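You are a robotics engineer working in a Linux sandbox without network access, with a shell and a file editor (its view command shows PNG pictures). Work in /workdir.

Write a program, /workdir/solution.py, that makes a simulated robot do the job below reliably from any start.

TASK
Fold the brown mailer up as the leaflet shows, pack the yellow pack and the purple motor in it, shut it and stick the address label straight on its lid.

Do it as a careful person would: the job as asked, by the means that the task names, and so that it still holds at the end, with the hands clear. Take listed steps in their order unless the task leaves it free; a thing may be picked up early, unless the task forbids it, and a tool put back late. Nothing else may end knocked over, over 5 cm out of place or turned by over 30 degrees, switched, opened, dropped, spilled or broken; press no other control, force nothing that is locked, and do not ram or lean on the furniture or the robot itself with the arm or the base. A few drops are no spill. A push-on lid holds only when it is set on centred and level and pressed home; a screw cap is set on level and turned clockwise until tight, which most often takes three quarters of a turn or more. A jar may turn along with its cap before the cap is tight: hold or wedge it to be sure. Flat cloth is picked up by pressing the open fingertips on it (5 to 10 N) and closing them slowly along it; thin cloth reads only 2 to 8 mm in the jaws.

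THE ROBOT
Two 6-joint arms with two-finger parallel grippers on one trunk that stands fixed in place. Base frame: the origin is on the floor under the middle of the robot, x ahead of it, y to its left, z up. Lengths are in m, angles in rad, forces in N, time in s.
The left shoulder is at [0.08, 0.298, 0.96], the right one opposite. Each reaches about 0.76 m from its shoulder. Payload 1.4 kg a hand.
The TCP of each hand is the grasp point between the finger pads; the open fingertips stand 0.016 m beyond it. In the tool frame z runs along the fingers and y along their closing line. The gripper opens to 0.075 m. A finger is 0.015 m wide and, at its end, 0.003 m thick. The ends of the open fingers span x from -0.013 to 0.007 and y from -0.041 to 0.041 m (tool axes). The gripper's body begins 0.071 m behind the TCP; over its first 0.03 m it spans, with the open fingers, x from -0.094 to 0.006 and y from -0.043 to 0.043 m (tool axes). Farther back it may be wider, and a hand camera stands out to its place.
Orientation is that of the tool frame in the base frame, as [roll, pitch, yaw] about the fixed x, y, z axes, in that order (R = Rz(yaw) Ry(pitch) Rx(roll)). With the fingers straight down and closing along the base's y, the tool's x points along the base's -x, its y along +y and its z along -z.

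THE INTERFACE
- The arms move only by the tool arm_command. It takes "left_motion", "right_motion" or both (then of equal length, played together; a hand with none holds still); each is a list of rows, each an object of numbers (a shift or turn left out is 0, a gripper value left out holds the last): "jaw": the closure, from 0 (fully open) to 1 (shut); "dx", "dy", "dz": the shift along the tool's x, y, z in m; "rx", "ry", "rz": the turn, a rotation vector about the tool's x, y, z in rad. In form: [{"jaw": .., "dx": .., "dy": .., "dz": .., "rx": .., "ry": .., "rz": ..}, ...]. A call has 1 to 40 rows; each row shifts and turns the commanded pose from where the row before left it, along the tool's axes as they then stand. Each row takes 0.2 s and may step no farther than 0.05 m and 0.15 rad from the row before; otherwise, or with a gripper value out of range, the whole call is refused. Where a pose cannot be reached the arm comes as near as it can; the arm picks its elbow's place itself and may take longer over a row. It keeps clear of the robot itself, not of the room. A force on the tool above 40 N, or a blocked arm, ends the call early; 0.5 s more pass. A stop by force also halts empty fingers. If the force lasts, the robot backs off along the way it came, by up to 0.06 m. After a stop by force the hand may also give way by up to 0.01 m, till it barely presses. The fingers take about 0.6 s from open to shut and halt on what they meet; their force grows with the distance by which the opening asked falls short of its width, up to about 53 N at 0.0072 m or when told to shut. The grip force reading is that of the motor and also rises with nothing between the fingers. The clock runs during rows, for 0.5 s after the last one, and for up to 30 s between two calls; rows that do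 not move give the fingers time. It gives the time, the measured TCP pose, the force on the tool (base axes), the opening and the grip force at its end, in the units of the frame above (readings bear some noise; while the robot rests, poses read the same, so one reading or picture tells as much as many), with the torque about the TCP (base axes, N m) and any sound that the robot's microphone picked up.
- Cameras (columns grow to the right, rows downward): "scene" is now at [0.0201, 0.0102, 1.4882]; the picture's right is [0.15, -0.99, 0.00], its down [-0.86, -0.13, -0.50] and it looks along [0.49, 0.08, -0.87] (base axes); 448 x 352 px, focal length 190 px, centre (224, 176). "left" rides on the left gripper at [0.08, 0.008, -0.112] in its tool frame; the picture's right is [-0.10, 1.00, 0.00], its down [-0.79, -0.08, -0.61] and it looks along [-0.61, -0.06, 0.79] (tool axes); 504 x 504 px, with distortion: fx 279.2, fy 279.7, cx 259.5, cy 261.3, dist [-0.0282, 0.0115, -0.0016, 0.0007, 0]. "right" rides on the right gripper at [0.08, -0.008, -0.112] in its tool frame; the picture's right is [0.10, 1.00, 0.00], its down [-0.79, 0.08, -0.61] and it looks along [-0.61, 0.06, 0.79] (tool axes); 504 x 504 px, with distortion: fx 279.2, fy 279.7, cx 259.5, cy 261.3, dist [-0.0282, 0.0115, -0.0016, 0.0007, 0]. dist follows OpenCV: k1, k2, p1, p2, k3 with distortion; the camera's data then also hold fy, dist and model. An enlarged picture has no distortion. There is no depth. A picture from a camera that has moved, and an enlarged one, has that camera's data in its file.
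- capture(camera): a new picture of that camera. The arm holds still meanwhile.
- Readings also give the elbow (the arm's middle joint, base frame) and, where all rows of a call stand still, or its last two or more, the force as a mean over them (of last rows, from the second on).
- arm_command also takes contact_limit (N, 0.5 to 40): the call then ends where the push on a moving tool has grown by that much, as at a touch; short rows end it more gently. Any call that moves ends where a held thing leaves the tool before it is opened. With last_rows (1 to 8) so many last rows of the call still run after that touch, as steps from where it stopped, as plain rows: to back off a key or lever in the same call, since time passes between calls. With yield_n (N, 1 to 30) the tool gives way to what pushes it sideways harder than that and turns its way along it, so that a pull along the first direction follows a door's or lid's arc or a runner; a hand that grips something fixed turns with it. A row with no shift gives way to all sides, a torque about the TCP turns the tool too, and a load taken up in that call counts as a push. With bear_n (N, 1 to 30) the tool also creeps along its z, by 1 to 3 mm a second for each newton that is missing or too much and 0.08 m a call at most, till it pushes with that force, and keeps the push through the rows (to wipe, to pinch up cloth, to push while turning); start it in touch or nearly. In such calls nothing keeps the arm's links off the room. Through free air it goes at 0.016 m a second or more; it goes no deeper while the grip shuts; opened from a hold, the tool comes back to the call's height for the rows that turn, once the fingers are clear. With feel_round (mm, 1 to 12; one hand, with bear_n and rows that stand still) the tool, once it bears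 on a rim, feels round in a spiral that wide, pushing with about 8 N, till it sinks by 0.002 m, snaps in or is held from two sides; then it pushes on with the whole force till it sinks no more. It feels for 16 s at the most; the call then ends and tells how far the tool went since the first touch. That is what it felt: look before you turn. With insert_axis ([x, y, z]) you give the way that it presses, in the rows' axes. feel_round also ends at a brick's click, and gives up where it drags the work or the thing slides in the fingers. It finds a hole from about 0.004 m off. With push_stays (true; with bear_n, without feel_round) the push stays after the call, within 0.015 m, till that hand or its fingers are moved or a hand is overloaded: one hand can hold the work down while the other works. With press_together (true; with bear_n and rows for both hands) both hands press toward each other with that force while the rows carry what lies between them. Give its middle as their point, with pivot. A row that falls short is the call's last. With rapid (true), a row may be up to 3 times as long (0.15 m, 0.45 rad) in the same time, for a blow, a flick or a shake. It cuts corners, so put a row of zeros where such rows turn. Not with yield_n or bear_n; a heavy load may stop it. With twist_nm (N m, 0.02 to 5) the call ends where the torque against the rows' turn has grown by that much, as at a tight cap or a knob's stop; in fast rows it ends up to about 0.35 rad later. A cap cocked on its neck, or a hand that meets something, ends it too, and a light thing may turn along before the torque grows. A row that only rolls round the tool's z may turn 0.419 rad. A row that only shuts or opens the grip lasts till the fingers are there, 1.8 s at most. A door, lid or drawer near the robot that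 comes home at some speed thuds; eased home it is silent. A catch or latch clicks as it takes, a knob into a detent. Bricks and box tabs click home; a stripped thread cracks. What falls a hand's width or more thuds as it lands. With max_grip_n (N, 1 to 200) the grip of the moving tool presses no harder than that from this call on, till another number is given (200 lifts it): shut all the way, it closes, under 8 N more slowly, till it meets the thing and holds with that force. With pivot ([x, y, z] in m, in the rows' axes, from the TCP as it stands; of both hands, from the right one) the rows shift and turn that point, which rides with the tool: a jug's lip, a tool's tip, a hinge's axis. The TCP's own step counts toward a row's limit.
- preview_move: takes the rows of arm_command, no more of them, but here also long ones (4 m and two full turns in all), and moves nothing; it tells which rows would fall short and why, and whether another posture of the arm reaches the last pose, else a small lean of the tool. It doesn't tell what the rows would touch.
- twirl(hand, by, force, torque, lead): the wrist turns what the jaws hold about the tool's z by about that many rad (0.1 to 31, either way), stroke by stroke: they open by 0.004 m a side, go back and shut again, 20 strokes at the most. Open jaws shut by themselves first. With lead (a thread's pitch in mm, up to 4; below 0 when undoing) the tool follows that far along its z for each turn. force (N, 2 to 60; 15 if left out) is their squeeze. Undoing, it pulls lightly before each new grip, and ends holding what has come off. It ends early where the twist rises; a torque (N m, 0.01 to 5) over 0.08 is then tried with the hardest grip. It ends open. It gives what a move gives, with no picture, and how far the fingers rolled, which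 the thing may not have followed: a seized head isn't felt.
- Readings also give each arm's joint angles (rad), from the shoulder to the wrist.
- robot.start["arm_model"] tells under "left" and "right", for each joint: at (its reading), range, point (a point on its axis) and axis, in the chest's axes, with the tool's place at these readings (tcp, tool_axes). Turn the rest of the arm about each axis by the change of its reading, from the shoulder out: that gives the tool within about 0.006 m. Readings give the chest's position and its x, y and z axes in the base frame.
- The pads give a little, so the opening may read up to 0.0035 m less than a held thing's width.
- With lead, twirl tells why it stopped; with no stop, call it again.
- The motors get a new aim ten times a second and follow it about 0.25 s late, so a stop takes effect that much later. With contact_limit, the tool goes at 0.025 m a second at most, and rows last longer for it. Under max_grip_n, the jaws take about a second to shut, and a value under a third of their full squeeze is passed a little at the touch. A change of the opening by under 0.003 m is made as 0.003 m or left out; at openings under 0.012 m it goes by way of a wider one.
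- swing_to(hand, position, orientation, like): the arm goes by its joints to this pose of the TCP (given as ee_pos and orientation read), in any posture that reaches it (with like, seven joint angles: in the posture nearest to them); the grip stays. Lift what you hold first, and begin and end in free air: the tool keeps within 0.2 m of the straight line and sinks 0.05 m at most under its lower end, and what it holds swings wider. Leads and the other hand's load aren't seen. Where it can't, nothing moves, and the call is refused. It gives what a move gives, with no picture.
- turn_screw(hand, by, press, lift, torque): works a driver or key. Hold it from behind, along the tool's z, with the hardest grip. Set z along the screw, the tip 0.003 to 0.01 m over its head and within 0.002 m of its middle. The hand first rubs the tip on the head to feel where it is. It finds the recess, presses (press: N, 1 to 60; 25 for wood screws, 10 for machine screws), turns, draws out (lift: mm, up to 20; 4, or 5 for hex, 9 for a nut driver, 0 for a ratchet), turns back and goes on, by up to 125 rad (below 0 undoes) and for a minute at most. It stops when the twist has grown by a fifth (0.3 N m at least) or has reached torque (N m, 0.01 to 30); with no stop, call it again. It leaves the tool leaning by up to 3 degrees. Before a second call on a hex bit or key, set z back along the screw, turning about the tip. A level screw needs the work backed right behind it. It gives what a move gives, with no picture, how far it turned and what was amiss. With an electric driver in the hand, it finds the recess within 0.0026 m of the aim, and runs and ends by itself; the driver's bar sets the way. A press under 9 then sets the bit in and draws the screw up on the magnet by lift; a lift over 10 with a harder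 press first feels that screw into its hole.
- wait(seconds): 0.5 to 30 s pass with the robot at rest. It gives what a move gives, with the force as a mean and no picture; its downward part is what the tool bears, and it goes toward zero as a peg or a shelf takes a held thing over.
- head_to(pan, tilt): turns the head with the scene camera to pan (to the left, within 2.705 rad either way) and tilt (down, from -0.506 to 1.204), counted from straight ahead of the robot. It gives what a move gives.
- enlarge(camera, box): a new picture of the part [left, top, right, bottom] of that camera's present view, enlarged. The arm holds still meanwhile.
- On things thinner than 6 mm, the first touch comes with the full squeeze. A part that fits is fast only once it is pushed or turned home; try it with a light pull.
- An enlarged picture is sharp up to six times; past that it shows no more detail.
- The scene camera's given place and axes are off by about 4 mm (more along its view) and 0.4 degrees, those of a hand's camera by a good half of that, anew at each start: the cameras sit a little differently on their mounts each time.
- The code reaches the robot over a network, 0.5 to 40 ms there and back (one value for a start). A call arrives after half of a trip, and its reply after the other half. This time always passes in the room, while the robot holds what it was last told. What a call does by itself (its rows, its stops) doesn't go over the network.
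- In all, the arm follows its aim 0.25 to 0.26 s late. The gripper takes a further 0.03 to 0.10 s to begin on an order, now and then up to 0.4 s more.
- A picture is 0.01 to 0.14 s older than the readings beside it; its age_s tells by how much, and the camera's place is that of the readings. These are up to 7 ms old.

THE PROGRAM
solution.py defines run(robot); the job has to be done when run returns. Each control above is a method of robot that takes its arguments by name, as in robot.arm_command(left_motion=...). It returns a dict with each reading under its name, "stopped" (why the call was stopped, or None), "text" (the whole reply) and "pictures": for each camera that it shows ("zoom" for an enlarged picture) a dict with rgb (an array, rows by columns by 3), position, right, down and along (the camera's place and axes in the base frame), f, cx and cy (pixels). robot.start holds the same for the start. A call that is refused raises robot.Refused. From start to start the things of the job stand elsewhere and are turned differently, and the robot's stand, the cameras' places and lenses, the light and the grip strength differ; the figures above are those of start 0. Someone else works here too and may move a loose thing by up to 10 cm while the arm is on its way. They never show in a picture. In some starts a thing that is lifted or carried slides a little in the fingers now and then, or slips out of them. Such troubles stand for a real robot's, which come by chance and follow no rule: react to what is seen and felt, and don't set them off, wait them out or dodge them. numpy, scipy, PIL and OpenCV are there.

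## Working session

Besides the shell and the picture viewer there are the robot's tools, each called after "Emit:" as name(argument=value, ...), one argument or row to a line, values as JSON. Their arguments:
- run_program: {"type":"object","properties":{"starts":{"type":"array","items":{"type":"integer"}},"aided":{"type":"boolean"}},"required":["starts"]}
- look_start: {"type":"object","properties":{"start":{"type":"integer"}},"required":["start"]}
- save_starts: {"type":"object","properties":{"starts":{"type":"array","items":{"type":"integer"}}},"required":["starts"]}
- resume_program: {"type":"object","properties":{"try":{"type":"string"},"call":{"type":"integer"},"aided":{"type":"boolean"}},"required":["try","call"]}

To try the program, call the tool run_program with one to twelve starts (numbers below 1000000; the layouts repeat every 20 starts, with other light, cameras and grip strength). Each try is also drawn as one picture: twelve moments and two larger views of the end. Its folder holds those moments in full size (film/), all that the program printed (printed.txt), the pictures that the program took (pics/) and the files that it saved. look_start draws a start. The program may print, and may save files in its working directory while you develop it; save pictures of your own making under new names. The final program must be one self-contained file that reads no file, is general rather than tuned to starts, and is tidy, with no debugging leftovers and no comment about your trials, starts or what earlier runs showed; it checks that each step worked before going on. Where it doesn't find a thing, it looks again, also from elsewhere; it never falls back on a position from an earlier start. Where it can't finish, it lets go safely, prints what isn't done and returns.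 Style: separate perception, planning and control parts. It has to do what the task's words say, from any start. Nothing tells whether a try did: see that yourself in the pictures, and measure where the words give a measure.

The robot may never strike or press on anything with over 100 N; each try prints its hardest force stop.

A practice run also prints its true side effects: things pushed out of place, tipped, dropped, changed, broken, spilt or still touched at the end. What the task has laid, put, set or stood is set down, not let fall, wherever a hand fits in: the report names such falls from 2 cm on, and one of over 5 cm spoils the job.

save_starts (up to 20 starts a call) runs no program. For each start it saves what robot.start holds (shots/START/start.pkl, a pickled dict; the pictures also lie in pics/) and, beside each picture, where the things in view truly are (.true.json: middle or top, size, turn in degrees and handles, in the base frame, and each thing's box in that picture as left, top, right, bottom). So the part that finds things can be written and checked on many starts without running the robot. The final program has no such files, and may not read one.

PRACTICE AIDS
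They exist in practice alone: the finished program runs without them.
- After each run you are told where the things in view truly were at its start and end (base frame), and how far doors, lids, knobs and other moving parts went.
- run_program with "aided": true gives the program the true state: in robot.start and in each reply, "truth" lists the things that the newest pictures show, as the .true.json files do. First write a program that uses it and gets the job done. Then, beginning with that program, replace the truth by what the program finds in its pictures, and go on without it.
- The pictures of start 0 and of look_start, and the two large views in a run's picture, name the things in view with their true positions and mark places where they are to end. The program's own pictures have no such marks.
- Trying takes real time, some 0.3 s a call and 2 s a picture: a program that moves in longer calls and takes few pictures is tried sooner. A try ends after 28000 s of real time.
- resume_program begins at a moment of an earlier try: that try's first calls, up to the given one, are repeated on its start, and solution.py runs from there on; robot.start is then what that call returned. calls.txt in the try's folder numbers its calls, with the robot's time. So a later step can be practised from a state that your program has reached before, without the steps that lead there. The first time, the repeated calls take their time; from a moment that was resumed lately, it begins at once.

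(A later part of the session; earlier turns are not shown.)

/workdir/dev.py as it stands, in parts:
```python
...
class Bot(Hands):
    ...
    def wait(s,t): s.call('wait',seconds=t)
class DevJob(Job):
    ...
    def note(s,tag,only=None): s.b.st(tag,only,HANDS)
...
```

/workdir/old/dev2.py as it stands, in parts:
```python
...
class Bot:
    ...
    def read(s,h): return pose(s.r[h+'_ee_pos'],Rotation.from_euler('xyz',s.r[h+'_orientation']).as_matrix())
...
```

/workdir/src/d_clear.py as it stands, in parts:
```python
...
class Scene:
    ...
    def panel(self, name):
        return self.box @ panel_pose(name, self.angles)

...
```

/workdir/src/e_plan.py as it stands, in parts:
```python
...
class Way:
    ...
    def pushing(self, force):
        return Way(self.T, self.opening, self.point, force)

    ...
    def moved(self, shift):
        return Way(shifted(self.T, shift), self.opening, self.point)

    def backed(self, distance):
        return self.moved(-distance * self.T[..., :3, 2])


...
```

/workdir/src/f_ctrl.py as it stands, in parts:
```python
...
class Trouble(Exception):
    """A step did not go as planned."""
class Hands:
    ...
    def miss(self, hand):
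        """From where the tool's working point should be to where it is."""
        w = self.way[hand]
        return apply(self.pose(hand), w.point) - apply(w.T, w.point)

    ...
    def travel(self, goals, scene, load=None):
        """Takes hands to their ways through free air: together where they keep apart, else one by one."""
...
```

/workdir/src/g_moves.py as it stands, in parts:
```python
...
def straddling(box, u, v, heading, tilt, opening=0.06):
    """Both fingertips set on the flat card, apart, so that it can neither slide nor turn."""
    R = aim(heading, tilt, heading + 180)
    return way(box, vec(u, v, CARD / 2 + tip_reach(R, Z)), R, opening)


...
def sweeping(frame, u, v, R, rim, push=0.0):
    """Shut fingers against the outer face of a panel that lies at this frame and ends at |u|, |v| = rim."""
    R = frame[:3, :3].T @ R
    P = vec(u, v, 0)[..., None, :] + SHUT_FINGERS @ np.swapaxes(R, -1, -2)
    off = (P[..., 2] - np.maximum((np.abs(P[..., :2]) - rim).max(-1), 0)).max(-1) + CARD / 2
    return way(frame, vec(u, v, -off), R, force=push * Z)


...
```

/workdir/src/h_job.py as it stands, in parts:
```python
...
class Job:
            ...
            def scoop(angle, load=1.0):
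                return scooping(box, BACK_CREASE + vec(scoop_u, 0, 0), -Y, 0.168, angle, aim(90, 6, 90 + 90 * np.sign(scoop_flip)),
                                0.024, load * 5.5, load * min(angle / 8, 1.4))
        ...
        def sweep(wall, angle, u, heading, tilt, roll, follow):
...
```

```bash
cd /workdir && cat src/g_moves.py src/h_job.py dev.py
```

```text
# ======================================================================================
# Planning: the ways of the fingertips, in the frame of the mailer
# ======================================================================================
TIP_HALF_WIDTH = 0.007
CREASE_TORQUE = 1.25       # N m for each metre of crease


def rest_after(angle):
    """Where a crease comes to rest that has been bent this far."""
    return max(0.0, 0.535 * (angle - 11))


def tip_reach(R, direction, opening=0.0):
    """How far the fingertips stand out from their middle in a direction."""
    return TIP_HALF_WIDTH * np.abs(dot(R[..., 0], direction)) + (opening / 2 + FINGER_END) * np.abs(dot(R[..., 1], direction))


def pad(R, opening, direction):
    """The end of the pad that faces in this direction."""
    return vec(0, -np.sign(dot(R[..., 1], direction)) * opening / 2, TIP[2])


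def pressing(box, u, v, heading, tilt, roll, opening=0.0):
    """Fingertips set on the flat card."""
    R = aim(heading, tilt, roll)
    return way(box, vec(u, v, CARD / 2 + tip_reach(R, Z, opening)), R, opening)


def straddling(box, u, v, heading, tilt, opening=0.06):
    """Both fingertips set on the flat card, apart, so that it can neither slide nor turn."""
    R = aim(heading, tilt, heading + 180)
    return way(box, vec(u, v, CARD / 2 + tip_reach(R, Z)), R, opening)


def scooping(box, hinge, outward, length, angle, R, opening, squeeze=0.0, lift=0.0):
    """A pad against the free edge of a panel that has risen by this angle; it is carried by friction."""
    along, normal = cos(angle) * outward + sin(angle) * Z, cos(angle) * Z - sin(angle) * outward
    height = tip_reach(R, Z) - CARD / 2
    return way(box, hinge + length * along + height[..., None] * Z, R, opening, pad(R, opening, -outward),
               lift * normal - squeeze * along)


SHUT_FINGERS = np.array([p for s in np.arange(0, 0.081, 0.01) for p in finger_corners(0, s)]) - TIP


def sweeping(frame, u, v, R, rim, push=0.0):
    """Shut fingers against the outer face of a panel that lies at this frame and ends at |u|, |v| = rim."""
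    R = frame[:3, :3].T @ R
    P = vec(u, v, 0)[..., None, :] + SHUT_FINGERS @ np.swapaxes(R, -1, -2)
    off = (P[..., 2] - np.maximum((np.abs(P[..., :2]) - rim).max(-1), 0)).max(-1) + CARD / 2
    return way(frame, vec(u, v, -off), R, force=push * Z)


def pinching(frame, place, heading, flip, opening=0.0):
    """The jaws round a panel that lies at this frame, the fingers pointing along `heading` in its plane."""
    z = vec(cos(heading), sin(heading), 0)
    y = (np.sign(flip) + 0 * heading)[..., None] * Z
    return way(frame, place, np.stack([np.cross(y, z), y, z], -1), opening)


# ======================================================================================
# The job, step by step
# ======================================================================================
class Job:
    def plan(self, what, stages_of, ranges_of, dislike=None, hands=HANDS):
        """The working hand and the values with which a piece of work has the most room."""
        found = {hand: choose(self.arms, lambda **values: stages_of(hand, **values), ranges_of(hand), dislike, self.attempt)
                 for hand in hands}
        hand = min(found, key=lambda hand: found[hand][2])
        values, self.room, self.cost = found[hand]
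        self.best = hand, values
        if self.room < -0.002:
            raise Trouble("no room to " + what)
        return hand, values

    def home_bearing(self, hand):
        """The direction from the mailer to an arm's foot, in the mailer's frame."""
        u, v, _ = apply(inv(self.scene.box), self.arms[hand].base)
        return np.degrees(np.arctan2(v, u))

    def stance(self, hand, prefix="", tilt=(0, 48)):
        """Ranges of heading, tilt and roll that suit an arm."""
        home = self.home_bearing(hand)
        return {prefix + "heading": (home + 50, home + 310), prefix + "tilt": tilt, prefix + "roll": (home - 125, home + 125)}

    def resting(self, hand):
        y = np.clip(self.scene.box[1, 3] + self.arms[hand].side * 0.33, -0.48, 0.52)
        return Way(pose([0.3, y, self.scene.floor + 0.19], DOWN), 0.02)

    def clear_view(self):
        away = [hand for hand in HANDS if np.linalg.norm(self.hands.pose(hand)[:3, 3] - self.resting(hand).T[:3, 3]) > 0.04]
        if away:
            self.hands.travel({hand: self.resting(hand) for hand in away}, self.scene)

    def pin(self, hand, prefix="hold_"):
        home = self.home_bearing(hand)
        return {prefix + "heading": (home + 55, home + 305), prefix + "tilt": (-35, 48)}

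    # ---- front wall ------------------------------------------------------------------
    def raise_front(self, scooped=36, top=78):
        """Pins the back wall, scoops the front edge up and takes it in the jaws; then bends the back crease and the
        front one far enough for a finger to get under the walls."""
        scene, box = self.scene, self.scene.box
        tipped = lambda angle, **angles: scene.but(box @ turn_about(BACK_CREASE, -X * rad(angle)), back=angle, **angles)
        low, rest = 9, 27
        wall = ["front", "front_earL", "front_earR"]

        def ways(scoop_u, scoop_flip, u, flip, slant, skew, hold_u, hold_v, hold_heading, hold_tilt):
            def scoop(angle, load=1.0):
                return scooping(box, BACK_CREASE + vec(scoop_u, 0, 0), -Y, 0.168, angle, aim(90, 6, 90 + 90 * np.sign(scoop_flip)),
                                0.024, load * 5.5, load * min(angle / 8, 1.4))
            place = vec(u, -0.094, 0)
            grip = pinching(tipped(low).box @ turn_about(place, vec(-rad(slant), 0, 0)), place, 90 + skew, flip, 0.05)
            fold = lambda tip, angle: pinching(tipped(tip, front=angle).panel("front"), place, 90 + skew, flip)
            return scoop, grip, fold, straddling(box, hold_u, hold_v + 0.032 * abs(cos(hold_heading)), hold_heading, hold_tilt)

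        def stages(hand, **values):
            scoop, grip, fold, hold = ways(**values)
            held = {other_than(hand): hold.pushing(-16 * Z - 2 * box[:3, 1])}
            return ([Stage(tipped(angle), {hand: scoop(angle), **held}, wall) for angle in (0, scooped)]
                    + [Stage(tipped(low), {hand: w, **held}, wall) for w in (grip, grip.backed(0.03))]
                    + [Stage(tipped(tip, front=angle), {hand: fold(tip, angle), **held}, wall) for tip, angle in ((14, 42), (top, 16))]
                    + [Stage(scene.but(back=rest, front=angle), {hand: fold(0, angle)}, wall) for angle in (70, 92)])

        hand, values = self.plan("raise the front wall", stages, lambda hand: dict(
            scoop_u=(-0.07, 0.07), scoop_flip=(-1, 1), u=(-0.062, 0.062), flip=(-1, 1), slant=(25, 48), skew=(-45, 45),
            hold_u=(-0.06, 0.06), hold_v=(0.078, 0.108), **self.pin(other_than(hand))),
            lambda scoop_u, u, hold_u, skew, **_: 0.05 * abs(scoop_u - hold_u) + 0.01 * (abs(u) < 0.028)
            + 0.01 * (abs(scoop_u) < 0.022) + 3e-5 * abs(skew))
        holder = other_than(hand)
        scoop, grip, fold, hold = ways(**values)
        forward = box[:3, 1]
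        before = scoop(0, 0).moved(-0.009 * forward)
        self.hands.travel({holder: hold.moved(0.025 * Z), hand: before.moved(0.025 * Z)}, scene)
        self.hands.go({holder: [hold.moved(0.003 * Z), hold.pushing(-16 * Z)],
                       hand: [before.moved(0.002 * Z), before.pushing(-3 * Z)]}, step=0.012)
        self.hands.go({holder: [hold.pushing(-16 * Z), hold.pushing(-16 * Z - 2 * forward)],
                       hand: [scoop(0, 0).pushing(forward - 5 * Z), scoop(0).pushing(5.5 * forward - 6 * Z)]}, step=0.004)
        self.note("scoop", "front back")
        self.hands.go({hand: [scoop(angle) for angle in (0, 1, 4, 10, 20, scooped)]}, step=0.009)
        self.note("top", "front back lid")
        if self.hands.miss(hand) @ forward > 0.014:
            raise Trouble("the front edge slipped off the finger")
        self.hands.go({hand: [scoop(22, 0.5), scoop(low, 0.1), scoop(low, 0).moved(-0.008 * forward), grip.backed(0.03), grip],
                       holder: [hold.pushing(-16 * Z)]})
        self.note("rest", "front back lid")
        self.hands.go({hand: [fold(14, 42).opened(0.018), fold(14, 42), fold(14, 42)]}, step=0.01)
        self.note("grip %.4f" % self.hands.opening(hand), "front back lid")
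        self.hands.go({hand: [fold(tip, angle).pushing(2.4 * tipped(tip).box[:3, 2]) for tip, angle in ((35, 28), (55, 20), (top, 16))]})
        self.note("tip", "front back lid")
        self.hands.go({hand: [fold(50, 22), fold(rest, 35)], holder: [hold.pushing(-16 * Z), hold.pushing(-10 * Z), hold, hold.backed(0.04)]})
        self.hands.go({hand: [fold(rest * 0.5, 50), fold(0, 70).pushing(-3 * Z), fold(0, 92).pushing(-3 * Z)]})
        self.note("fold", "front back lid")
        self.hands.go({hand: [fold(0, 70), fold(0, 70).opened(0.05), fold(0, 70).opened(0.05).backed(0.05)]})
        self.scene = scene.but(back=rest, front=rest_after(92))
        return hand

    # ---- front and back wall ---------------------------------------------------------
    def crease_walls(self, top=176):
        """Pins one side flap, and bends the back wall and then the front wall right over, so that they spring back
        to upright."""
        flat, end = self.scene.laid_flat(), rest_after(top)
        box, scenes = flat.box, {"back": flat.but(back=flat.angles["back"] - 1), "front": flat.but(back=end)}

        def sweep(wall, angle, u, heading, tilt, roll, follow):
            scene = scenes[wall].but(**{wall: angle})
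            turn = rot(HINGES[wall][2] * rad(follow * (angle - top))[..., None])
            R = box[:3, :3] @ turn @ aim(heading, tilt, roll)
            load = np.clip((angle - scenes[wall].angles[wall]) / 30, 0, 1)
            if wall == "back":
                v = np.interp(angle, [110, 165], [0.175, 0.125])
                u = u + (np.sign(u) * 0.104 - u) * np.interp(angle, [35, 100], [1, 0])
                return scene, sweeping(scene.panel("lid"), u, v, R, (0.126, 1), load * 0.2 / (v - 0.0515))
            return scene, sweeping(scene.panel("front"), u, -0.103, R, (0.127, 0.1165), load * 3.6)

        def pinned(hand, hold_u, hold_heading, hold_tilt):
            u = self.arms[hand].side * (hold_u + 0.038 * abs(sin(hold_heading)))
            return straddling(box, u, 0, hold_heading, hold_tilt, 0.072)

        def stages(wall, hand, hold, **values):
            start = scenes[wall].angles[wall] - 3
            touched = ["lid", "back", "wingL", "wingR"] if wall == "back" else ["front"]
            found = [sweep(wall, angle, **values) for angle in (start, 85, 130, top)]
            found += [(scene, w.backed(0.08 if wall == "back" else 0.04)) for scene, w in found[:2]]
            return [Stage(scene, {hand: w, other_than(hand): hold.pushing(-20 * Z)}, touched) for scene, w in found]

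        def back_stages(hand, hold_u, hold_heading, hold_tilt, **values):
            return stages("back", hand, pinned(hand, hold_u, hold_heading, hold_tilt), **values)

        hand, values = self.plan("fold the back wall", back_stages, lambda hand: dict(
            u=np.sort(-self.arms[hand].side * np.array([0.045, 0.068])), follow=(0, 0.5), hold_u=(0.14, 0.15),
            **self.stance(hand, tilt=(30, 70)), **{**self.pin(other_than(hand)), "hold_tilt": (-20, 20)}),
            lambda hold_heading, hold_tilt, **_: 0.003 * abs(sin(hold_heading)) + 1e-4 * abs(hold_tilt))
        holder, side = other_than(hand), self.arms[hand].side
        hold = pinned(hand, *[values.pop(key) for key in ("hold_u", "hold_heading", "hold_tilt")])
        plans = {"back": values, "front": self.plan("fold the front wall", lambda hand, **values: stages("front", hand, hold, **values),
                 lambda hand: dict(u=(-0.06, 0.06), follow=(0, 0.4), **self.stance(hand, tilt=(10, 55))),
                 lambda u, heading, tilt, **_: -0.06 * side * u + 0.01 * (abs(u) < 0.022)
                 + 3e-4 * np.maximum(30 - tilt * sin(heading), 0), [hand])[1]}
        for wall, values in plans.items():
            start, away = scenes[wall].angles[wall] - 3, 0.08 if wall == "back" else 0.04
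            at = lambda angle: sweep(wall, angle, **values)[1]
            if wall == "back":
                self.hands.travel({hand: at(start).backed(away), holder: hold.moved(0.065 * Z)}, self.scene)
                self.hands.go({holder: [hold.moved(0.004 * Z), hold.pushing(-8 * Z), hold.pushing(-20 * Z)]}, step=0.015)
            else:
                self.hands.travel({hand: at(start).backed(away)}, scenes[wall])
            self.hands.go({hand: [at(start)]}, step=0.02)
            self.note("start", "front back lid wing* outer*")
            for a in (60, 90, 120, 150, top):
                self.hands.go({hand: [at(a - 15), at(a)]}, step=0.02)
                self.note(a, "front back lid wing* outer*")
            self.hands.go({hand: [at(a).pushing(0 * Z) for a in (160, 145, 130, 115, 100, end - 8)] + [at(end - 8).backed(away)]})
            self.note("end", "front back lid wing* outer*")
        self.hands.go({holder: [hold, hold.moved(0.03 * Z)]})
        self.scene = flat.but(front=end, back=end)
import pickle,time,os,glob,json
for f in sorted(glob.glob('/workdir/src/[a-z]_*.py')): exec(compile(open(f).read(),f,'exec'))
np.set_printoptions(precision=4,suppress=True,linewidth=200)
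deg=np.degrees
def cached_arms(n):
    st=pickle.load(open(f'/workdir/shots/{n}/start.pkl','rb')); A={h:Arm(st,h) for h in HANDS}
    if os.path.exists(f'/workdir/cal{n}.pkl'):
        cal=pickle.load(open(f'/workdir/cal{n}.pkl','rb'))
        for h in HANDS: A[h].set_errors(cal[h])
    return st,A
def from_truth(truth,S=None):
    S=Scene(np.eye(4),{},{},0.7505) if S is None else S.but()
    for t in truth or []:
        nm=t['name']
        if nm=='brown mailer': S.box=pose([t['centre'][0],t['centre'][1],0.7505],rot(Z*rad(t['yaw']))); S.tilt=t['tilt']; S.z=t['centre'][2]; S.box=pose(t['centre'],S.box[:3,:3]@rot(-X*rad(t['tilt']))) if t['tilt']>3 else S.box
        elif nm in('yellow pack','purple motor'): S.blocks[nm.split()[1]]=(pose(t['centre'],rot(Z*rad(t['yaw']))),np.array(t['size']))
        elif nm=='address label' and 'feeder' not in S.blocks: S.blocks['feeder']=(pose([t['centre'][0]+0.031,t['centre'][1],0.787]),np.array([0.142,0.12,0.076]))
        elif 'now' in t and nm.startswith('brown mailer'):
            w=nm.split()[2:]; sd={'left':'L','right':'R'}.get(w[0],''); n=' '.join(w[1:] if sd else w)
            S.angles[{'front wall':'front','back wall':'back','tuck flap':'tuck','outer wall':'outer','wall top':'top','inner wall':'inner','lid wing':'wing'}.get(n,n).replace(' ','_')+sd]=t['now']
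    return S
def start_scene(n):
    S=None
    for f in glob.glob(f'/workdir/shots/{n}/pics/*.true.json'):
        d=json.load(open(f)); S=from_truth(d if isinstance(d,list) else d.get('things',d),S)
    return S
def fmt(d): return ' '.join('%s=%.3g'%kv for kv in d.items())
class Bot(Hands):
    def __init__(s,robot,n):
        st,A=cached_arms(n); s.cam=st['pictures']['scene']; s.n=0; s.id=n; s.S=start_scene(n); s.keep={}
        Hands.__init__(s,robot,A)
        if robot.start['t']>0:
            f=sorted(glob.glob('/workdir/runs/*/mark_%d_%.2f.pkl'%(n,robot.start['t'])))[-1]; s.commanded,s.bias,s.keep,w,s.n,s.reading,S=pickle.load(open(f,'rb')); s.way={h:Way(*w[h]) for h in w}; s.S=Scene(*S)
    def call(s,c,**a):
        r=Hands.call(s,c,**a); s.n+=1; s.last=r; s.S=from_truth(r.get('truth'),s.S)
        odd=[l for l in r['text'].split('\n') if l and not l.startswith(('t:','left_','right_','chest','head','truth','left joints allow','right joints allow'))]
        if odd and c=='arm_command': print('TEXT',str(odd)[:250])
        return r
    def mark(s,tag=''):
        print('MARK',tag,s.n,'t=%.0f'%s.reading['t']); pickle.dump((s.commanded,s.bias,s.keep,{h:(w.T,w.opening,w.point,w.force) for h,w in s.way.items()},s.n,{k:v for k,v in s.reading.items() if k!='pictures'},(s.S.box,s.S.angles,s.S.blocks,s.S.floor)),open('mark_%d_%.2f.pkl'%(s.id,s.reading['t']),'wb'))
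    def sh(s,h):
        R=rot(Z*yaw_of(s.S.box)); return '%s err%s F%s'%(h[0],np.round(1000*s.miss(h)@R).astype(int).tolist(),np.round(s.reading[h+'_wrist_force']@R).astype(int).tolist())
    def st(s,tag='',only=None,hands=()):
        if 'DRY' in os.environ: return
        A=s.S.angles; B=s.S.box
        print(tag,' '.join('%s=%.0f'%(k.replace('front_ear','fe').replace('back_ear','be'),A[k]) for k in sorted(A) if (any(o==k or (o[-1]=='*' and o[:-1] in k) for o in only.split()) if only else abs(A[k])>1.5)),'| %.0f %.0f %.1f t%s'%(B[0,3]*1000,B[1,3]*1000,deg(yaw_of(B)),getattr(s.S,'tilt','')),*[s.sh(h) for h in hands])
    def zoom(s,P=None,half=0.25):
        P=s.S.box[:3,3]+[0.03,0,0.03] if P is None else P
        p=s.cam; d=np.array(P)-p['position']; z=d@p['along']
        u,v=p['cx']+p['f']*d@p['right']/z,p['cy']+p['f']*d@p['down']/z; w=p['f']*half/z
        p=s.call('enlarge',camera='scene',box=[int(u-w),int(v-w*.785),int(u+w),int(v+w*.785)])['pictures']['zoom']
        pickle.dump((p,{h:s.joints(h) for h in HANDS},{h:s.opening(h) for h in HANDS},s.last.get('truth')),open('z_%03d.pkl'%s.n,'wb'))
        return p
    def cap(s,c):
        p=s.call('capture',camera=c)['pictures'][c]
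        pickle.dump((p,{h:s.joints(h) for h in HANDS},{h:s.opening(h) for h in HANDS},s.last.get('truth')),open('c_%03d_%s.pkl'%(s.n,c),'wb'))
        return p
    def wait(s,t): s.call('wait',seconds=t)
class DevJob(Job):
    def __init__(s,robot,n):
        b=Bot(robot,n); s.b=b; s.hands=b; s.arms=b.arms; s.scene=b.S; s.attempt=0
    def look(s,*a,**k):
        s.clear_view(); s.b.zoom()
        if 'DRY' not in os.environ: s.scene=s.b.S
        s.b.st('look t=%.0f'%s.b.reading['t']); return s.scene
    def note(s,tag,only=None): s.b.st(tag,only,HANDS)
    def plan(s,*a,**k):
        t=time.time()
        try: r=Job.plan(s,*a,**k)
        except Trouble:
            print('NO PLAN',a[0],s.best[0],fmt(s.best[1]),s.room); s.why(a[1],*s.best); raise
        print('plan',a[0],r[0],fmt(r[1]),'room %.0f cost %.0f %.1fs'%(1000*s.room,1000*s.cost,time.time()-t)); s.why(a[1],*r); return r
    def why(s,stages_of,hand,values):
        if 'WHY' not in os.environ: return
        for k,st in enumerate(stages_of(hand,**{k:np.array([v]) for k,v in values.items()})):
            o=[];L={}
            for h,w in st.ways.items():
                a=s.arms[h]; q=np.broadcast_to(a.solve(inv(a.foot)@w.T)-a.offset,(1,6)); qc=q+a.lead(q,w.force,w.point); l=Limb(a,q,w.opening); L[h]=(l,Limb(a,qc,w.opening,False))
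                pan={n:l.room_to_points(apply(st.scene.panel(n),P))[0]+0.012*(n in st.touched) for n,P in PANEL_POINTS.items() if apply(st.scene.panel(n),P)[:,2].max()>0.755}
                pan.update({n:l.room_to_points(block_points(*b))[0] for n,b in st.scene.blocks.items() if n not in st.touched}); n=min(pan,key=pan.get)
                o.append('%s sl%.2f/%.2f all%.0f fl%.0f tr%.0f %s%.0f'%(h[0],a.slack(q)[0],a.slack(qc)[0],1e3*st.scene.room(l,st.touched)[0],1e3*l.room_to_floor(0.7505)[0],1e3*min(x.room_to_trunk()[0] for x in L[h]),n,1e3*pan[n])+(' q%s'%qc[0].round(1) if min(a.slack(q)[0],a.slack(qc)[0])<0.2 else ''))
            print('   ',k,' | '.join(o),*(['arms %.0f/%.0f'%tuple(1e3*x.room_to_limb(y)[0] for x,y in zip(*L.values()))] if len(L)==2 else []))
if 'DRY' in os.environ: Bot.miss=lambda s,h: np.zeros(3)
```

```bash
cd /workdir && ls runs | tail -5; cat runs/042_start3/printed.txt | head -60; cat sol_main.py; cat dry.py; cat mont.py; ls runs/042_start3 runs/042_start3/pics; cat shots/3/pics/000_scene.true.json | head -c 3000
```

```text
038_start3
039_start3
040_start3
041_start3
042_start3
look t=2  | 415 -10 -90.0 t0
plan raise the front wall right scoop_u=0.0515 scoop_flip=-0.47 u=0.0377 flip=-0.154 slant=43.1 skew=15.2 hold_u=0.00844 hold_v=0.0797 hold_heading=174 hold_tilt=-33.4 room 14 cost 4 3.4s
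scoop back=-0 front=-0 | 415 -10 -90.0 t0 l err[0, -2, 0] F[-1, 2, 16] r err[0, 2, 0] F[1, -5, 2]
top back=3 front=0 lid=0 | 415 -10 -90.0 t3 l err[-1, -1, 0] F[0, 2, 17] r err[-7, 26, 1] F[1, 0, -1]
Traceback (most recent call last):
  File "solution.py", line 3, in run
    j=DevJob(robot,3); j.look(); h=j.raise_front(); j.look(); j.b.mark(); j.crease_walls(); j.look(); j.b.mark()
                                   ~~~~~~~~~~~~~^^
  File "/workdir/src/h_job.py", line 85, in raise_front
    raise Trouble("the front edge slipped off the finger")
<run_path>.Trouble: the front edge slipped off the finger
exec(open('/workdir/dev.py').read())
def run(robot):
    j=DevJob(robot,3); j.look(); h=j.raise_front(); j.look(); j.b.mark(); j.crease_walls(); j.look(); j.b.mark()
"""kinematic dry run of solution.py: python3 dry.py START [run_dir call_mark_file]"""
import sys,os
exec(open('/workdir/dev.py').read())
class Mock:
    class Refused(Exception): pass
    def __init__(s,n,mark=None):
        s.start=pickle.load(open(f'/workdir/shots/{n}/start.pkl','rb')); s.A={h:Arm(s.start,h) for h in HANDS}
        if mark: m=pickle.load(open(mark,'rb')); s.start=dict(m[5],pictures=s.start['pictures']); s.T=dict(m[0])
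        else: s.T={h:pose(s.start[h+'_ee_pos'],Rotation.from_euler('xyz',s.start[h+'_orientation']).as_matrix()) for h in HANDS}
        s.r={k:v for k,v in s.start.items() if k not in('truth','pictures')}; s.r.update(text='',stopped=None)
    def arm_command(s,left_motion=None,right_motion=None,**o):
        ms={h:m for h,m in (('left',left_motion),('right',right_motion)) if m}; s.r=dict(s.r)
        n=len(next(iter(ms.values()))); assert 1<=n<=40 and all(len(m)==n for m in ms.values())
        for k in range(n):
            for h,m in ms.items():
                x=np.array([m[k].get(c,0) for c in ('dx','dy','dz','rx','ry','rz')],float); s.T[h]=s.T[h]@twist(x)
                if 'jaw' in m[k]: s.r[h+'_opening']=0.075*(1-m[k]['jaw'])
            L={h:Limb(s.A[h],s.A[h].solve(s.T[h])[None],s.r[h+'_opening']) for h in HANDS}
            g=min(L['left'].room_to_limb(L['right'])[0],*[l.room_to_trunk()[0] for l in L.values()])
            if g<0: print('GUARD? %.0f mm at t=%.1f'%(g*1000,s.r['t']))
        for h in ms:
            s.r[h+'_ee_pos']=s.T[h][:3,3].tolist(); s.r[h+'_orientation']=Rotation.from_matrix(s.T[h][:3,:3]).as_euler('xyz').tolist(); s.r[h+'_joint angles']=np.insert(s.A[h].solve(s.T[h]),2,0).tolist()
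        s.r['t']+=0.2*n+0.5; return s.r
    def preview_move(s,**k): return dict(text="")
    def wait(s,seconds): return s.r
    def enlarge(s,**k): return dict(s.r,pictures={'zoom':s.start['pictures']['scene']})
    def capture(s,camera): return dict(s.r,pictures={camera:s.start['pictures'][camera]})
import runpy
m=Mock(int(sys.argv[1]),os.path.abspath(sys.argv[2]) if len(sys.argv)>2 else None); os.makedirs('/tmp/dry',exist_ok=True); os.chdir('/tmp/dry'); os.environ['DRY']='1'
runpy.run_path('/workdir/solution.py')['run'](m); print('dry ok t=%.0f'%m.r['t'])
import sys,glob,os
from PIL import Image,ImageDraw
def last(): return sorted(glob.glob('runs/*'))[-1]
def mont(fs,cols=3,w=640,out='v/a.png'):
    ims=[Image.open(f) for f in fs]
    h=int(w*max(i.size[1]/i.size[0] for i in ims))
    W=Image.new('RGB',(w*min(cols,len(fs)),h*((len(fs)+cols-1)//cols)))
    for j,(f,im) in enumerate(zip(fs,ims)):
        im=im.convert('RGB').resize((w,int(w*im.size[1]/im.size[0])),Image.LANCZOS)
        ImageDraw.Draw(im).text((3,3),os.path.basename(f),fill=(255,0,0))
        W.paste(im,((j%cols)*w,(j//cols)*h))
    W.save(out)
if __name__=='__main__':
    pat=sys.argv[1]; 
    fs=[]
    for p in pat.split(','):
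        fs+=sorted(glob.glob(p if p.startswith(('runs','v/','shots')) else last()+'/'+p))
    cols=int(sys.argv[2]) if len(sys.argv)>2 else 3; w=int(sys.argv[3]) if len(sys.argv)>3 else 560
    if len(sys.argv)>4: fs=eval('fs[%s]'%sys.argv[4])
    print(len(fs)); mont(fs,cols,w)
runs/042_start3:
calls.txt
film
film.png
pics
printed.txt
solution.py
z_002.pkl

runs/042_start3/pics:
000_left.json
000_left.png
000_right.json
000_right.png
000_scene.json
000_scene.png
002_zoom.json
002_zoom.png
{"time_s": 0.0, "things": [{"name": "brown mailer", "centre": [0.415, -0.01, 0.75], "size": [0.166, 0.103, 0.003], "yaw": -90.0, "tilt": 0, "foot_top_z": [0.749, 0.752], "box": [204, 179, 240, 199]}, {"name": "yellow pack", "centre": [0.58, 0.354, 0.762], "size": [0.056, 0.04, 0.026], "yaw": -41.0, "tilt": 0, "foot_top_z": [0.749, 0.775]}, {"name": "brown mailer inside", "top": [0.419, -0.01, 0.752], "size": [0.122, 0.076], "yaw": -90.0}, {"name": "purple motor", "centre": [0.569, 0.187, 0.767], "size": [0.072, 0.066, 0.036], "yaw": 68.0, "tilt": 0, "foot_top_z": [0.749, 0.785], "box": [177, 157, 190, 168]}, {"name": "address label", "centre": [0.418, -0.325, 0.824], "size": [0.06, 0.08, 0.0], "yaw": -90.0, "tilt": 0, "foot_top_z": [0.823, 0.825], "box": [285, 171, 301, 187]}, {"name": "brown mailer left inner wall", "centre": [0.415, 0.177, 0.75], "handles": [[0.415, 0.201, 0.75]], "moves": "turns", "axis": [1.0, 0.0, 0.0], "pivot": [0.415, 0.145, 0.75], "now": -0.0, "shut_open": [90.0, 0.0], "box": [175, 181, 190, 199]}, {"name": "brown mailer left wall top", "centre": [0.415, 0.142, 0.75], "moves": "turns", "axis": [1.0, 0.0, 0.0], "pivot": [0.415, 0.138, 0.75], "now": -0.0, "shut_open": [90.0, 0.0]}, {"name": "brown mailer right front ear", "centre": [0.332, -0.113, 0.75], "handles":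 [[0.336, -0.129, 0.75]], "moves": "turns", "axis": [-1.0, 0.0, 0.0], "pivot": [0.33, -0.09, 0.75], "now": -0.0, "shut_open": [90.0, 0.0], "box": [239, 198, 251, 211]}, {"name": "brown mailer left front ear", "centre": [0.332, 0.093, 0.75], "handles": [[0.336, 0.109, 0.75]], "moves": "turns", "axis": [1.0, 0.0, 0.0], "pivot": [0.33, 0.07, 0.75], "now": -0.0, "shut_open": [90.0, 0.0], "box": [194, 200, 205, 212]}, {"name": "brown mailer left outer wall", "centre": [0.415, 0.106, 0.75], "moves": "turns", "axis": [1.0, 0.0, 0.0], "pivot": [0.415, 0.073, 0.75], "now": -0.0, "shut_open": [90.0, 0.0], "box": [190, 180, 205, 200]}, {"name": "brown mailer right wall top", "centre": [0.415, -0.162, 0.75], "moves": "turns", "axis": [-1.0, 0.0, 0.0], "pivot": [0.415, -0.158, 0.75], "now": -0.0, "shut_open": [90.0, 0.0]}, {"name": "brown mailer right outer wall", "centre": [0.415, -0.126, 0.75], "moves": "turns", "axis": [-1.0, 0.0, 0.0], "pivot": [0.415, -0.093, 0.75], "now": 0.0, "shut_open": [90.0, 0.0], "box": [238, 179, 254, 199]}, {"name": "brown mailer right inner wall", "centre": [0.415, -0.197, 0.75], "handles": [[0.415, -0.221, 0.75]], "moves": "turns", "axis": [-1.0, 0.0, 0.0], "pivot": [0.415, -0.165, 0.75], "now": -0.0, "shut_open": [90.0, 0.0], "box": [253, 179, 269, 197]}, {"name": "brown mailer front wall", "centre": [0.331, -0.01, 0.75], "moves": "turns", "axis": [0.0, 1.0, 0.0], "pivot": [0.364, -0.01, 0.75], "now": 0.0, "shut_open": [90.0, 0.0], "box": [204, 198, 241, 213]}, {"name": "brown mailer left back ear", "centre": [0.498, 0.093, 0.75], "handles": [[0.494, 0.109, 0.75]], "moves": "turns", "axis": [1.0, 0.0, 0.0], "pivot": [0.5, 0.07, 0.75], "now": 0
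```

View /workdir/start0/pics/000_scene.png

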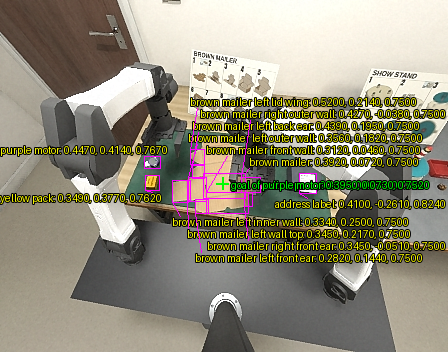

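```bash
cd /workdir && python3 - <<'E'
s=open('src/h_job.py').read()
old=s[s.index("        self.hands.go({holder: [hold.moved(0.003 * Z), hold.pushing(-16 * Z)],\n"):s.index("        self.hands.go({hand: [scoop(22, 0.5)")]
new='''        self.hands.go({holder: [hold.moved(0.003 * Z), hold.pushing(-16 * Z)]}, step=0.012)
        for _ in range(3):
            self.hands.go({hand: [before.moved(0.002 * Z), before.pushing(-3 * Z)]}, step=0.012)
            self.hands.go({holder: [hold.pushing(-16 * Z), hold.pushing(-16 * Z - 2 * forward)],
                           hand: [scoop(0, 0).pushing(forward - 5 * Z), scoop(0).pushing(5.5 * forward - 6 * Z)]}, step=0.004)
            self.note("scoop", "front back")
            self.hands.go({hand: [scoop(angle) for angle in (0, 1, 4, 10, 20, scooped)]}, step=0.009)
            self.note("top", "front back lid")
            if self.hands.miss(hand) @ forward < 0.014:
                break
            self.hands.go({hand: [scoop(scooped, 0).moved(-0.04 * forward), before.moved(0.025 * Z)],
                           holder: [hold.pushing(-16 * Z)]})
        else:
            raise Trouble("the front edge slipped off the finger")
'''
s=s.replace(old,new); open('src/h_job.py','w').write(s)
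E
python3 dry.py 3 | tail -5
```

```text
MARK  15 t=30
plan fold the back wall right u=0.0633 follow=0.0115 hold_u=0.143 heading=171 tilt=38.2 roll=-165 hold_heading=174 hold_tilt=-7.72 room 12 cost 3 3.5s
plan fold the front wall right u=0.0221 follow=0.00176 heading=128 tilt=39.3 roll=-9.86 room 19 cost 1 1.9s
MARK  35 t=67
dry ok t=67
```

Emit:
run_program(
  starts=[3],
  aided=true,
)

```text
start 3: the program ran to its end; ended at 96 s after 40 calls; force stops 0; side effects: none; picture: runs/043_start3/film.png
truly, at the start (base frame, m): brown mailer middle [0.415, -0.01, 0.75], turned -90.0 degrees; yellow pack middle [0.58, 0.354, 0.762], turned -41.0 degrees; brown mailer inside top [0.419, -0.01, 0.752], turned -90.0 degrees; purple motor middle [0.569, 0.187, 0.767], turned 68.0 degrees; address label middle [0.418, -0.325, 0.824], turned -90.0 degrees; brown mailer left inner wall middle [0.415, 0.177, 0.75], turned to -0.0 degrees (shut 90.0, open 0.0); brown mailer left wall top middle [0.415, 0.142, 0.75], turned to -0.0 degrees (shut 90.0, open 0.0); brown mailer right front ear middle [0.332, -0.113, 0.75], turned to -0.0 degrees (shut 90.0, open 0.0); brown mailer left front ear middle [0.332, 0.093, 0.75], turned to -0.0 degrees (shut 90.0, open 0.0); brown mailer left outer wall middle [0.415, 0.106, 0.75], turned to -0.0 degrees (shut 90.0, open 0.0); brown mailer right wall top middle [0.415, -0.162, 0.75], turned to -0.0 degrees (shut 90.0, open 0.0); brown mailer right outer wall middle [0.415, -0.126, 0.75], turned to 0.0 degrees (shut 90.0, open 0.0); brown mailer right inner wall middle [0.415, -0.197, 0.75], turned to -0.0 degrees (shut 90.0, open 0.0); brown mailer front wall middle [0.331, -0.01, 0.75], turned to 0.0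 degrees (shut 90.0, open 0.0); brown mailer left back ear middle [0.498, 0.093, 0.75], turned to 0.0 degrees (shut 90.0, open 0.0); brown mailer right back ear middle [0.498, -0.113, 0.75], turned to 0.0 degrees (shut 90.0, open 0.0)
truly, at the end (base frame, m): brown mailer middle [0.42, -0.01, 0.751], turned -90.0 degrees; yellow pack middle [0.58, 0.354, 0.762], turned -41.0 degrees; brown mailer inside top [0.424, -0.01, 0.752], turned -90.0 degrees; purple motor middle [0.569, 0.187, 0.767], turned 68.0 degrees; address label middle [0.418, -0.325, 0.824], turned -90.0 degrees; label feeder middle [0.461, -0.325, 0.786], turned -90.0 degrees; brown mailer left inner wall middle [0.421, 0.177, 0.751], turned to 0.6 degrees (shut 90.0, open 0.0); brown mailer right inner wall middle [0.419, -0.196, 0.751], turned to 0.2 degrees (shut 90.0, open 0.0); brown mailer left front ear middle [0.36, 0.093, 0.781], turned to -2.2 degrees (shut 90.0, open 0.0); brown mailer right front ear middle [0.359, -0.112, 0.781], turned to -2.2 degrees (shut 90.0, open 0.0); brown mailer left wall top middle [0.42, 0.142, 0.751], turned to -0.6 degrees (shut 90.0, open 0.0); brown mailer right wall top middle [0.419, -0.161, 0.751], turned to 0.2 degrees (shut 90.0, open 0.0); brown mailer left outer wall middle [0.42, 0.106, 0.751], turned to 0.0 degrees (shut 90.0, open 0.0); brown mailer right outer wall middle [0.419, -0.126, 0.751], turned to 0.1 degrees (shut 90.0, open 0.0); brown mailer right back ear middle [0.498, -0.113, 0.765], turned to -0.0 degrees (shut 90.0, open 0.0); brown mailer left back ear middle [0.499, 0.093, 0.764], turned to -1.4 degrees (shut 90.0, open 0.0)
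truly, parts that move: brown mailer left inner wall turns from 90 (shut) to 0 (open) degrees: -0 at the start, -0 to 1.3 on the way, 0.6 at the end; brown mailer left wall top turns from 90 (shut) to 0 (open) degrees: -0 at the start, -0.9 to 2.8 on the way, -0.6 at the end; brown mailer right front ear turns from 90 (shut) to 0 (open) degrees: -0 at the start, -10.3 to -0 on the way, -2.2 at the end; brown mailer left front ear turns from 90 (shut) to 0 (open) degrees: -0 at the start, -10.3 to 0.1 on the way, -2.2 at the end; brown mailer left outer wall turns from 90 (shut) to 0 (open) degrees: -0 at the start, -0.7 to 6 on the way, 0 at the end; brown mailer right wall top turns from 90 (shut) to 0 (open) degrees: -0 at the start, -0 to 0.2 on the way, 0.2 at the end; brown mailer right outer wall turns from 90 (shut) to 0 (open) degrees: 0 at the start, 0 to 1.6 on the way, 0.1 at the end; brown mailer right inner wall turns from 90 (shut) to 0 (open) degrees: -0 at the start, -0 to 0.2 on the way, 0.2 at the end
 F[0, -1, 16] r err[1, 2, 1] F[3, -6, -3]
fold back=17 front=89 lid=-0 | 420 -9 -90.0 t0 l err[0, -3, -6] F[0, 0, 1] r err[-1, 3, 2] F[1, -2, 4]
look t=48 back=22 front=42 | 423 -9 -90.0 t23
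MARK  19 t=48
plan fold the back wall right u=0.0515 follow=0.166 hold_u=0.147 heading=146 tilt=46.8 roll=-160 hold_heading=178 hold_tilt=-3.89 room -0 cost 30 3.2s
plan fold the front wall right u=0.022 follow=0.00659 heading=131 tilt=40 roll=-7.73 room 19 cost 1 1.6s
start back=24 front=42 lid=-0 outerL=-0 outerR=0 wingL=0 wingR=0 | 418 -9 -90.0 t0 l err[-3, -1, 0] F[0, -1, 20] r err[2, 3, 6] F[0, -6, 4]
60 back=39 front=42 lid=-0 outerL=6 outerR=0 wingL=0 wingR=4 | 418 -8 -90.0 t10 l err[-3, -1, 0] F[0, -2, 22] r err[1, -3, 1] F[0, 5, 0]
90 back=29 front=42 lid=-0 outerL=-1 outerR=0 wingL=0 wingR=1 | 418 -10 -91.0 t0 l err[-3, -1, 0] F[-1, -1, 21] r err[0, -6, -6] F[-2, 3, 1]
120 back=28 front=41 lid=-0 outerL=-0 outerR=0 wingL=0 wingR=1 | 418 -10 -91.0 t0 l err[-3, -1, 0] F[-1, -2, 22] r err[1, -12, -9] F[-1, 2, 0]
150 back=28 front=41 lid=-0 outerL=-0 outerR=0 wingL=0 wingR=1 | 418 -10 -91.0 t0 l err[-3, -1, 0] F[-1, -2, 22] r err[5, -12, -11] F[0, -1, 2]
176 back=28 front=41 lid=-0 outerL=0 outerR=0 wingL=0 wingR=1 | 418 -10 -91.0 t0 l err[-3, -1, 0] F[1, -2, 21] r err[5, -7, -7] F[2, -1, 3]
end back=28 front=41 lid=-0 outerL=0 outerR=0 wingL=0 wingR=1 | 418 -10 -91.0 t0 l err[-3, -1, 0] F[-1, -2, 21] r err[0, -2, -5] F[0, 1, 0]
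start back=28 front=41 lid=-0 outerL=0 outerR=0 wingL=0 wingR=1 | 418 -10 -91.0 t0 l err[-4, -1, 0] F[1, -2, 20] r err[-1, 0, 1] F[1, 0, 2]
60 back=28 front=64 lid=-0 outerL=0 outerR=0 wingL=0 wingR=1 | 419 -10 -91.0 t1 l err[-4, -1, 0] F[0, -2, 20] r err[-2, 6, 4] F[1, -3, -2]
90 back=28 front=88 lid=-0 outerL=0 outerR=0 wingL=0 wingR=1 | 419 -9 -90.0 t2 l err[-4, -1, 0] F[0, -2, 21] r err[-2, 1, 3] F[0, -4, -2]
120 back=28 front=112 lid=-0 outerL=0 outerR=0 wingL=0 wingR=1 | 419 -10 -90.0 t0 l err[-3, -1, 0] F[1, -2, 20] r err[1, -6, -4] F[0, -5, 2]
150 back=28 front=138 lid=-0 outerL=0 outerR=0 wingL=0 wingR=1 | 419 -10 -90.0 t0 l err[-4, 0, 0] F[0, -1, 21] r err[0, -8, 3] F[3, -7, 8]
176 back=28 front=144 lid=-0 outerL=0 outerR=0 wingL=0 wingR=1 | 419 -10 -90.0 t0 l err[-4, 0, 0] F[1, 0, 22] r err[-1, -14, 18] F[8, -16, 24]
end back=28 front=76 lid=-0 outerL=0 outerR=0 wingL=0 wingR=1 | 420 -10 -90.0 t0 l err[-3, -1, 0] F[0, -1, 21] r err[-1, 1, -1] F[-2, 2, 0]
look t=96 back=28 front=76 feL=-2 feR=-2 | 420 -10 -90.0 t0
MARK  40 t=96
```

```bash
cd /workdir && head -14 runs/043_start3/printed.txt; cat runs/043_start3/calls.txt | cut -c1-100 | sed -n 18,42p; ls runs/043_start3/film
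```

```text
look t=2  | 415 -10 -90.0 t0
plan raise the front wall right scoop_u=0.0515 scoop_flip=-0.47 u=0.0377 flip=-0.154 slant=43.1 skew=15.2 hold_u=0.00844 hold_v=0.0797 hold_heading=174 hold_tilt=-33.4 room 14 cost 4 3.8s
scoop back=-0 front=-0 | 415 -10 -90.0 t0 l err[-2, -1, 0] F[0, 1, 16] r err[0, 2, -1] F[1, -6, 4]
top back=4 front=0 lid=0 | 415 -10 -90.0 t4 l err[-1, -1, 1] F[0, 1, 18] r err[-6, 24, 2] F[0, 1, -1]
scoop back=0 front=-0 | 415 -10 -90.0 t0 l err[-2, -1, 0] F[-1, 2, 16] r err[0, 2, -1] F[1, -7, 5]
top back=32 front=7 lid=0 | 423 -10 -90.0 t32 l err[-2, -1, 0] F[1, 2, 18] r err[1, 0, -3] F[2, -8, 2]
rest back=10 front=1 lid=0 | 416 -10 -90.0 t10 l err[-2, -1, 0] F[0, 0, 17] r err[-1, -2, 2] F[2, -1, 1]
grip 0.0027 back=14 front=41 lid=0 | 417 -10 -90.0 t14 l err[-2, -1, 0] F[0, 0, 17] r err[0, 0, 1] F[1, -1, 0]
tip back=78 front=17 lid=0 | 456 -10 -90.0 t78 l err[-2, -1, 0] F[0, -1, 16] r err[1, 2, 1] F[3, -6, -3]
fold back=17 front=89 lid=-0 | 420 -9 -90.0 t0 l err[0, -3, -6] F[0, 0, 1] r err[-1, 3, 2] F[1, -2, 4]
look t=48 back=22 front=42 | 423 -9 -90.0 t23
MARK  19 t=48
plan fold the back wall right u=0.0515 follow=0.166 hold_u=0.147 heading=146 tilt=46.8 roll=-160 hold_heading=178 hold_tilt=-3.89 room -0 cost 30 3.2s
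plan fold the front wall right u=0.022 follow=0.00659 heading=131 tilt=40 roll=-7.73 room 19 cost 1 1.6s
18 47.8 s arm_command
19 47.8 s enlarge
20 55.5 s arm_command
21 58.4 s arm_command
22 59.7 s arm_command
23 61.2 s arm_command
24 62.9 s arm_command
25 64.7 s arm_command
26 66.2 s arm_command
27 67.1 s arm_command
28 70.4 s arm_command
29 80.5 s arm_command
30 82.2 s arm_command
31 83.1 s arm_command
32 84.2 s arm_command
33 85.1 s arm_command
34 86.0 s arm_command
35 87.0 s arm_command
36 87.9 s arm_command
37 90.2 s arm_command
38 92.3 s arm_command
39 95.5 s arm_command
40 95.5 s enlarge
00_0s.png
01_9s.png
02_17s.png
03_35s.png
04_42s.png
05_48s.png
06_55s.png
07_61s.png
08_67s.png
09_86s.png
10_92s.png
11_96s.png
```

View /workdir/runs/043_start3/film.png

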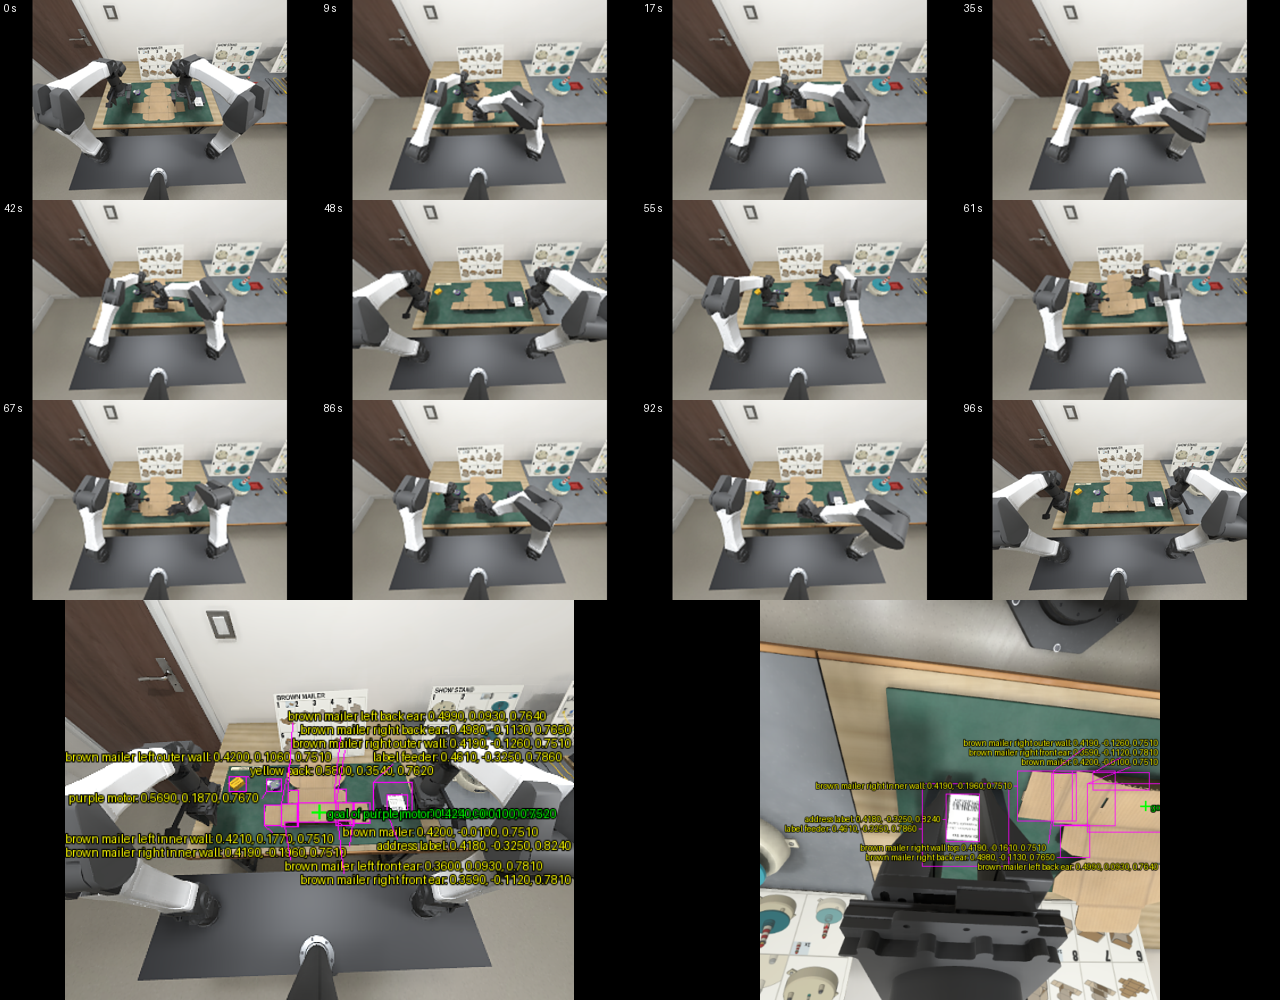

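```bash
cd /workdir
cat > solution.py <<'E'
exec(open('/workdir/dev.py').read())
def run(robot):
    j=DevJob(robot,3); b=j.b; S=j.scene; box=S.box
    hold=straddling(box,-0.147,0,178,-4,0.072)
    R=box[:3,:3]@aim(131,40,-8)
    at=lambda a,f=3.6: sweeping(S.but(front=a).panel('front'),0.022,-0.103,R,(0.127,0.1165),f)
    b.travel({'right':at(68,0).backed(0.04),'left':hold.moved(0.065*Z)},S)
    b.go({'left':[hold.moved(0.004*Z),hold.pushing(-8*Z),hold.pushing(-20*Z)]},step=0.015)
    b.go({'right':[at(68,0)]})
    def cyc(top,f,t,tag):
        b.go({'right':[at(90,1),at(110,2),at(125),at(top,f)]},step=0.02); j.note(tag+' top','front front_ear*')
        if t: b.wait(t); j.note(tag+' dwelt','front front_ear*')
        b.go({'right':[at(a,0) for a in (130,115,100,85,65)]}); j.note(tag+' rest','front front_ear*')
    cyc(135,3.6,0,'a'); cyc(135,3.6,20,'b'); cyc(135,3.6,0,'c'); cyc(145,8,0,'d'); cyc(145,8,20,'e'); b.wait(20); j.note('later','front')
    cyc(145,8,0,'f');cyc(145,8,0,'g')
E
python3 dry.py 3 runs/043_start3/mark_3_95*.pkl | tail -3
```

```text
dry ok t=126
```

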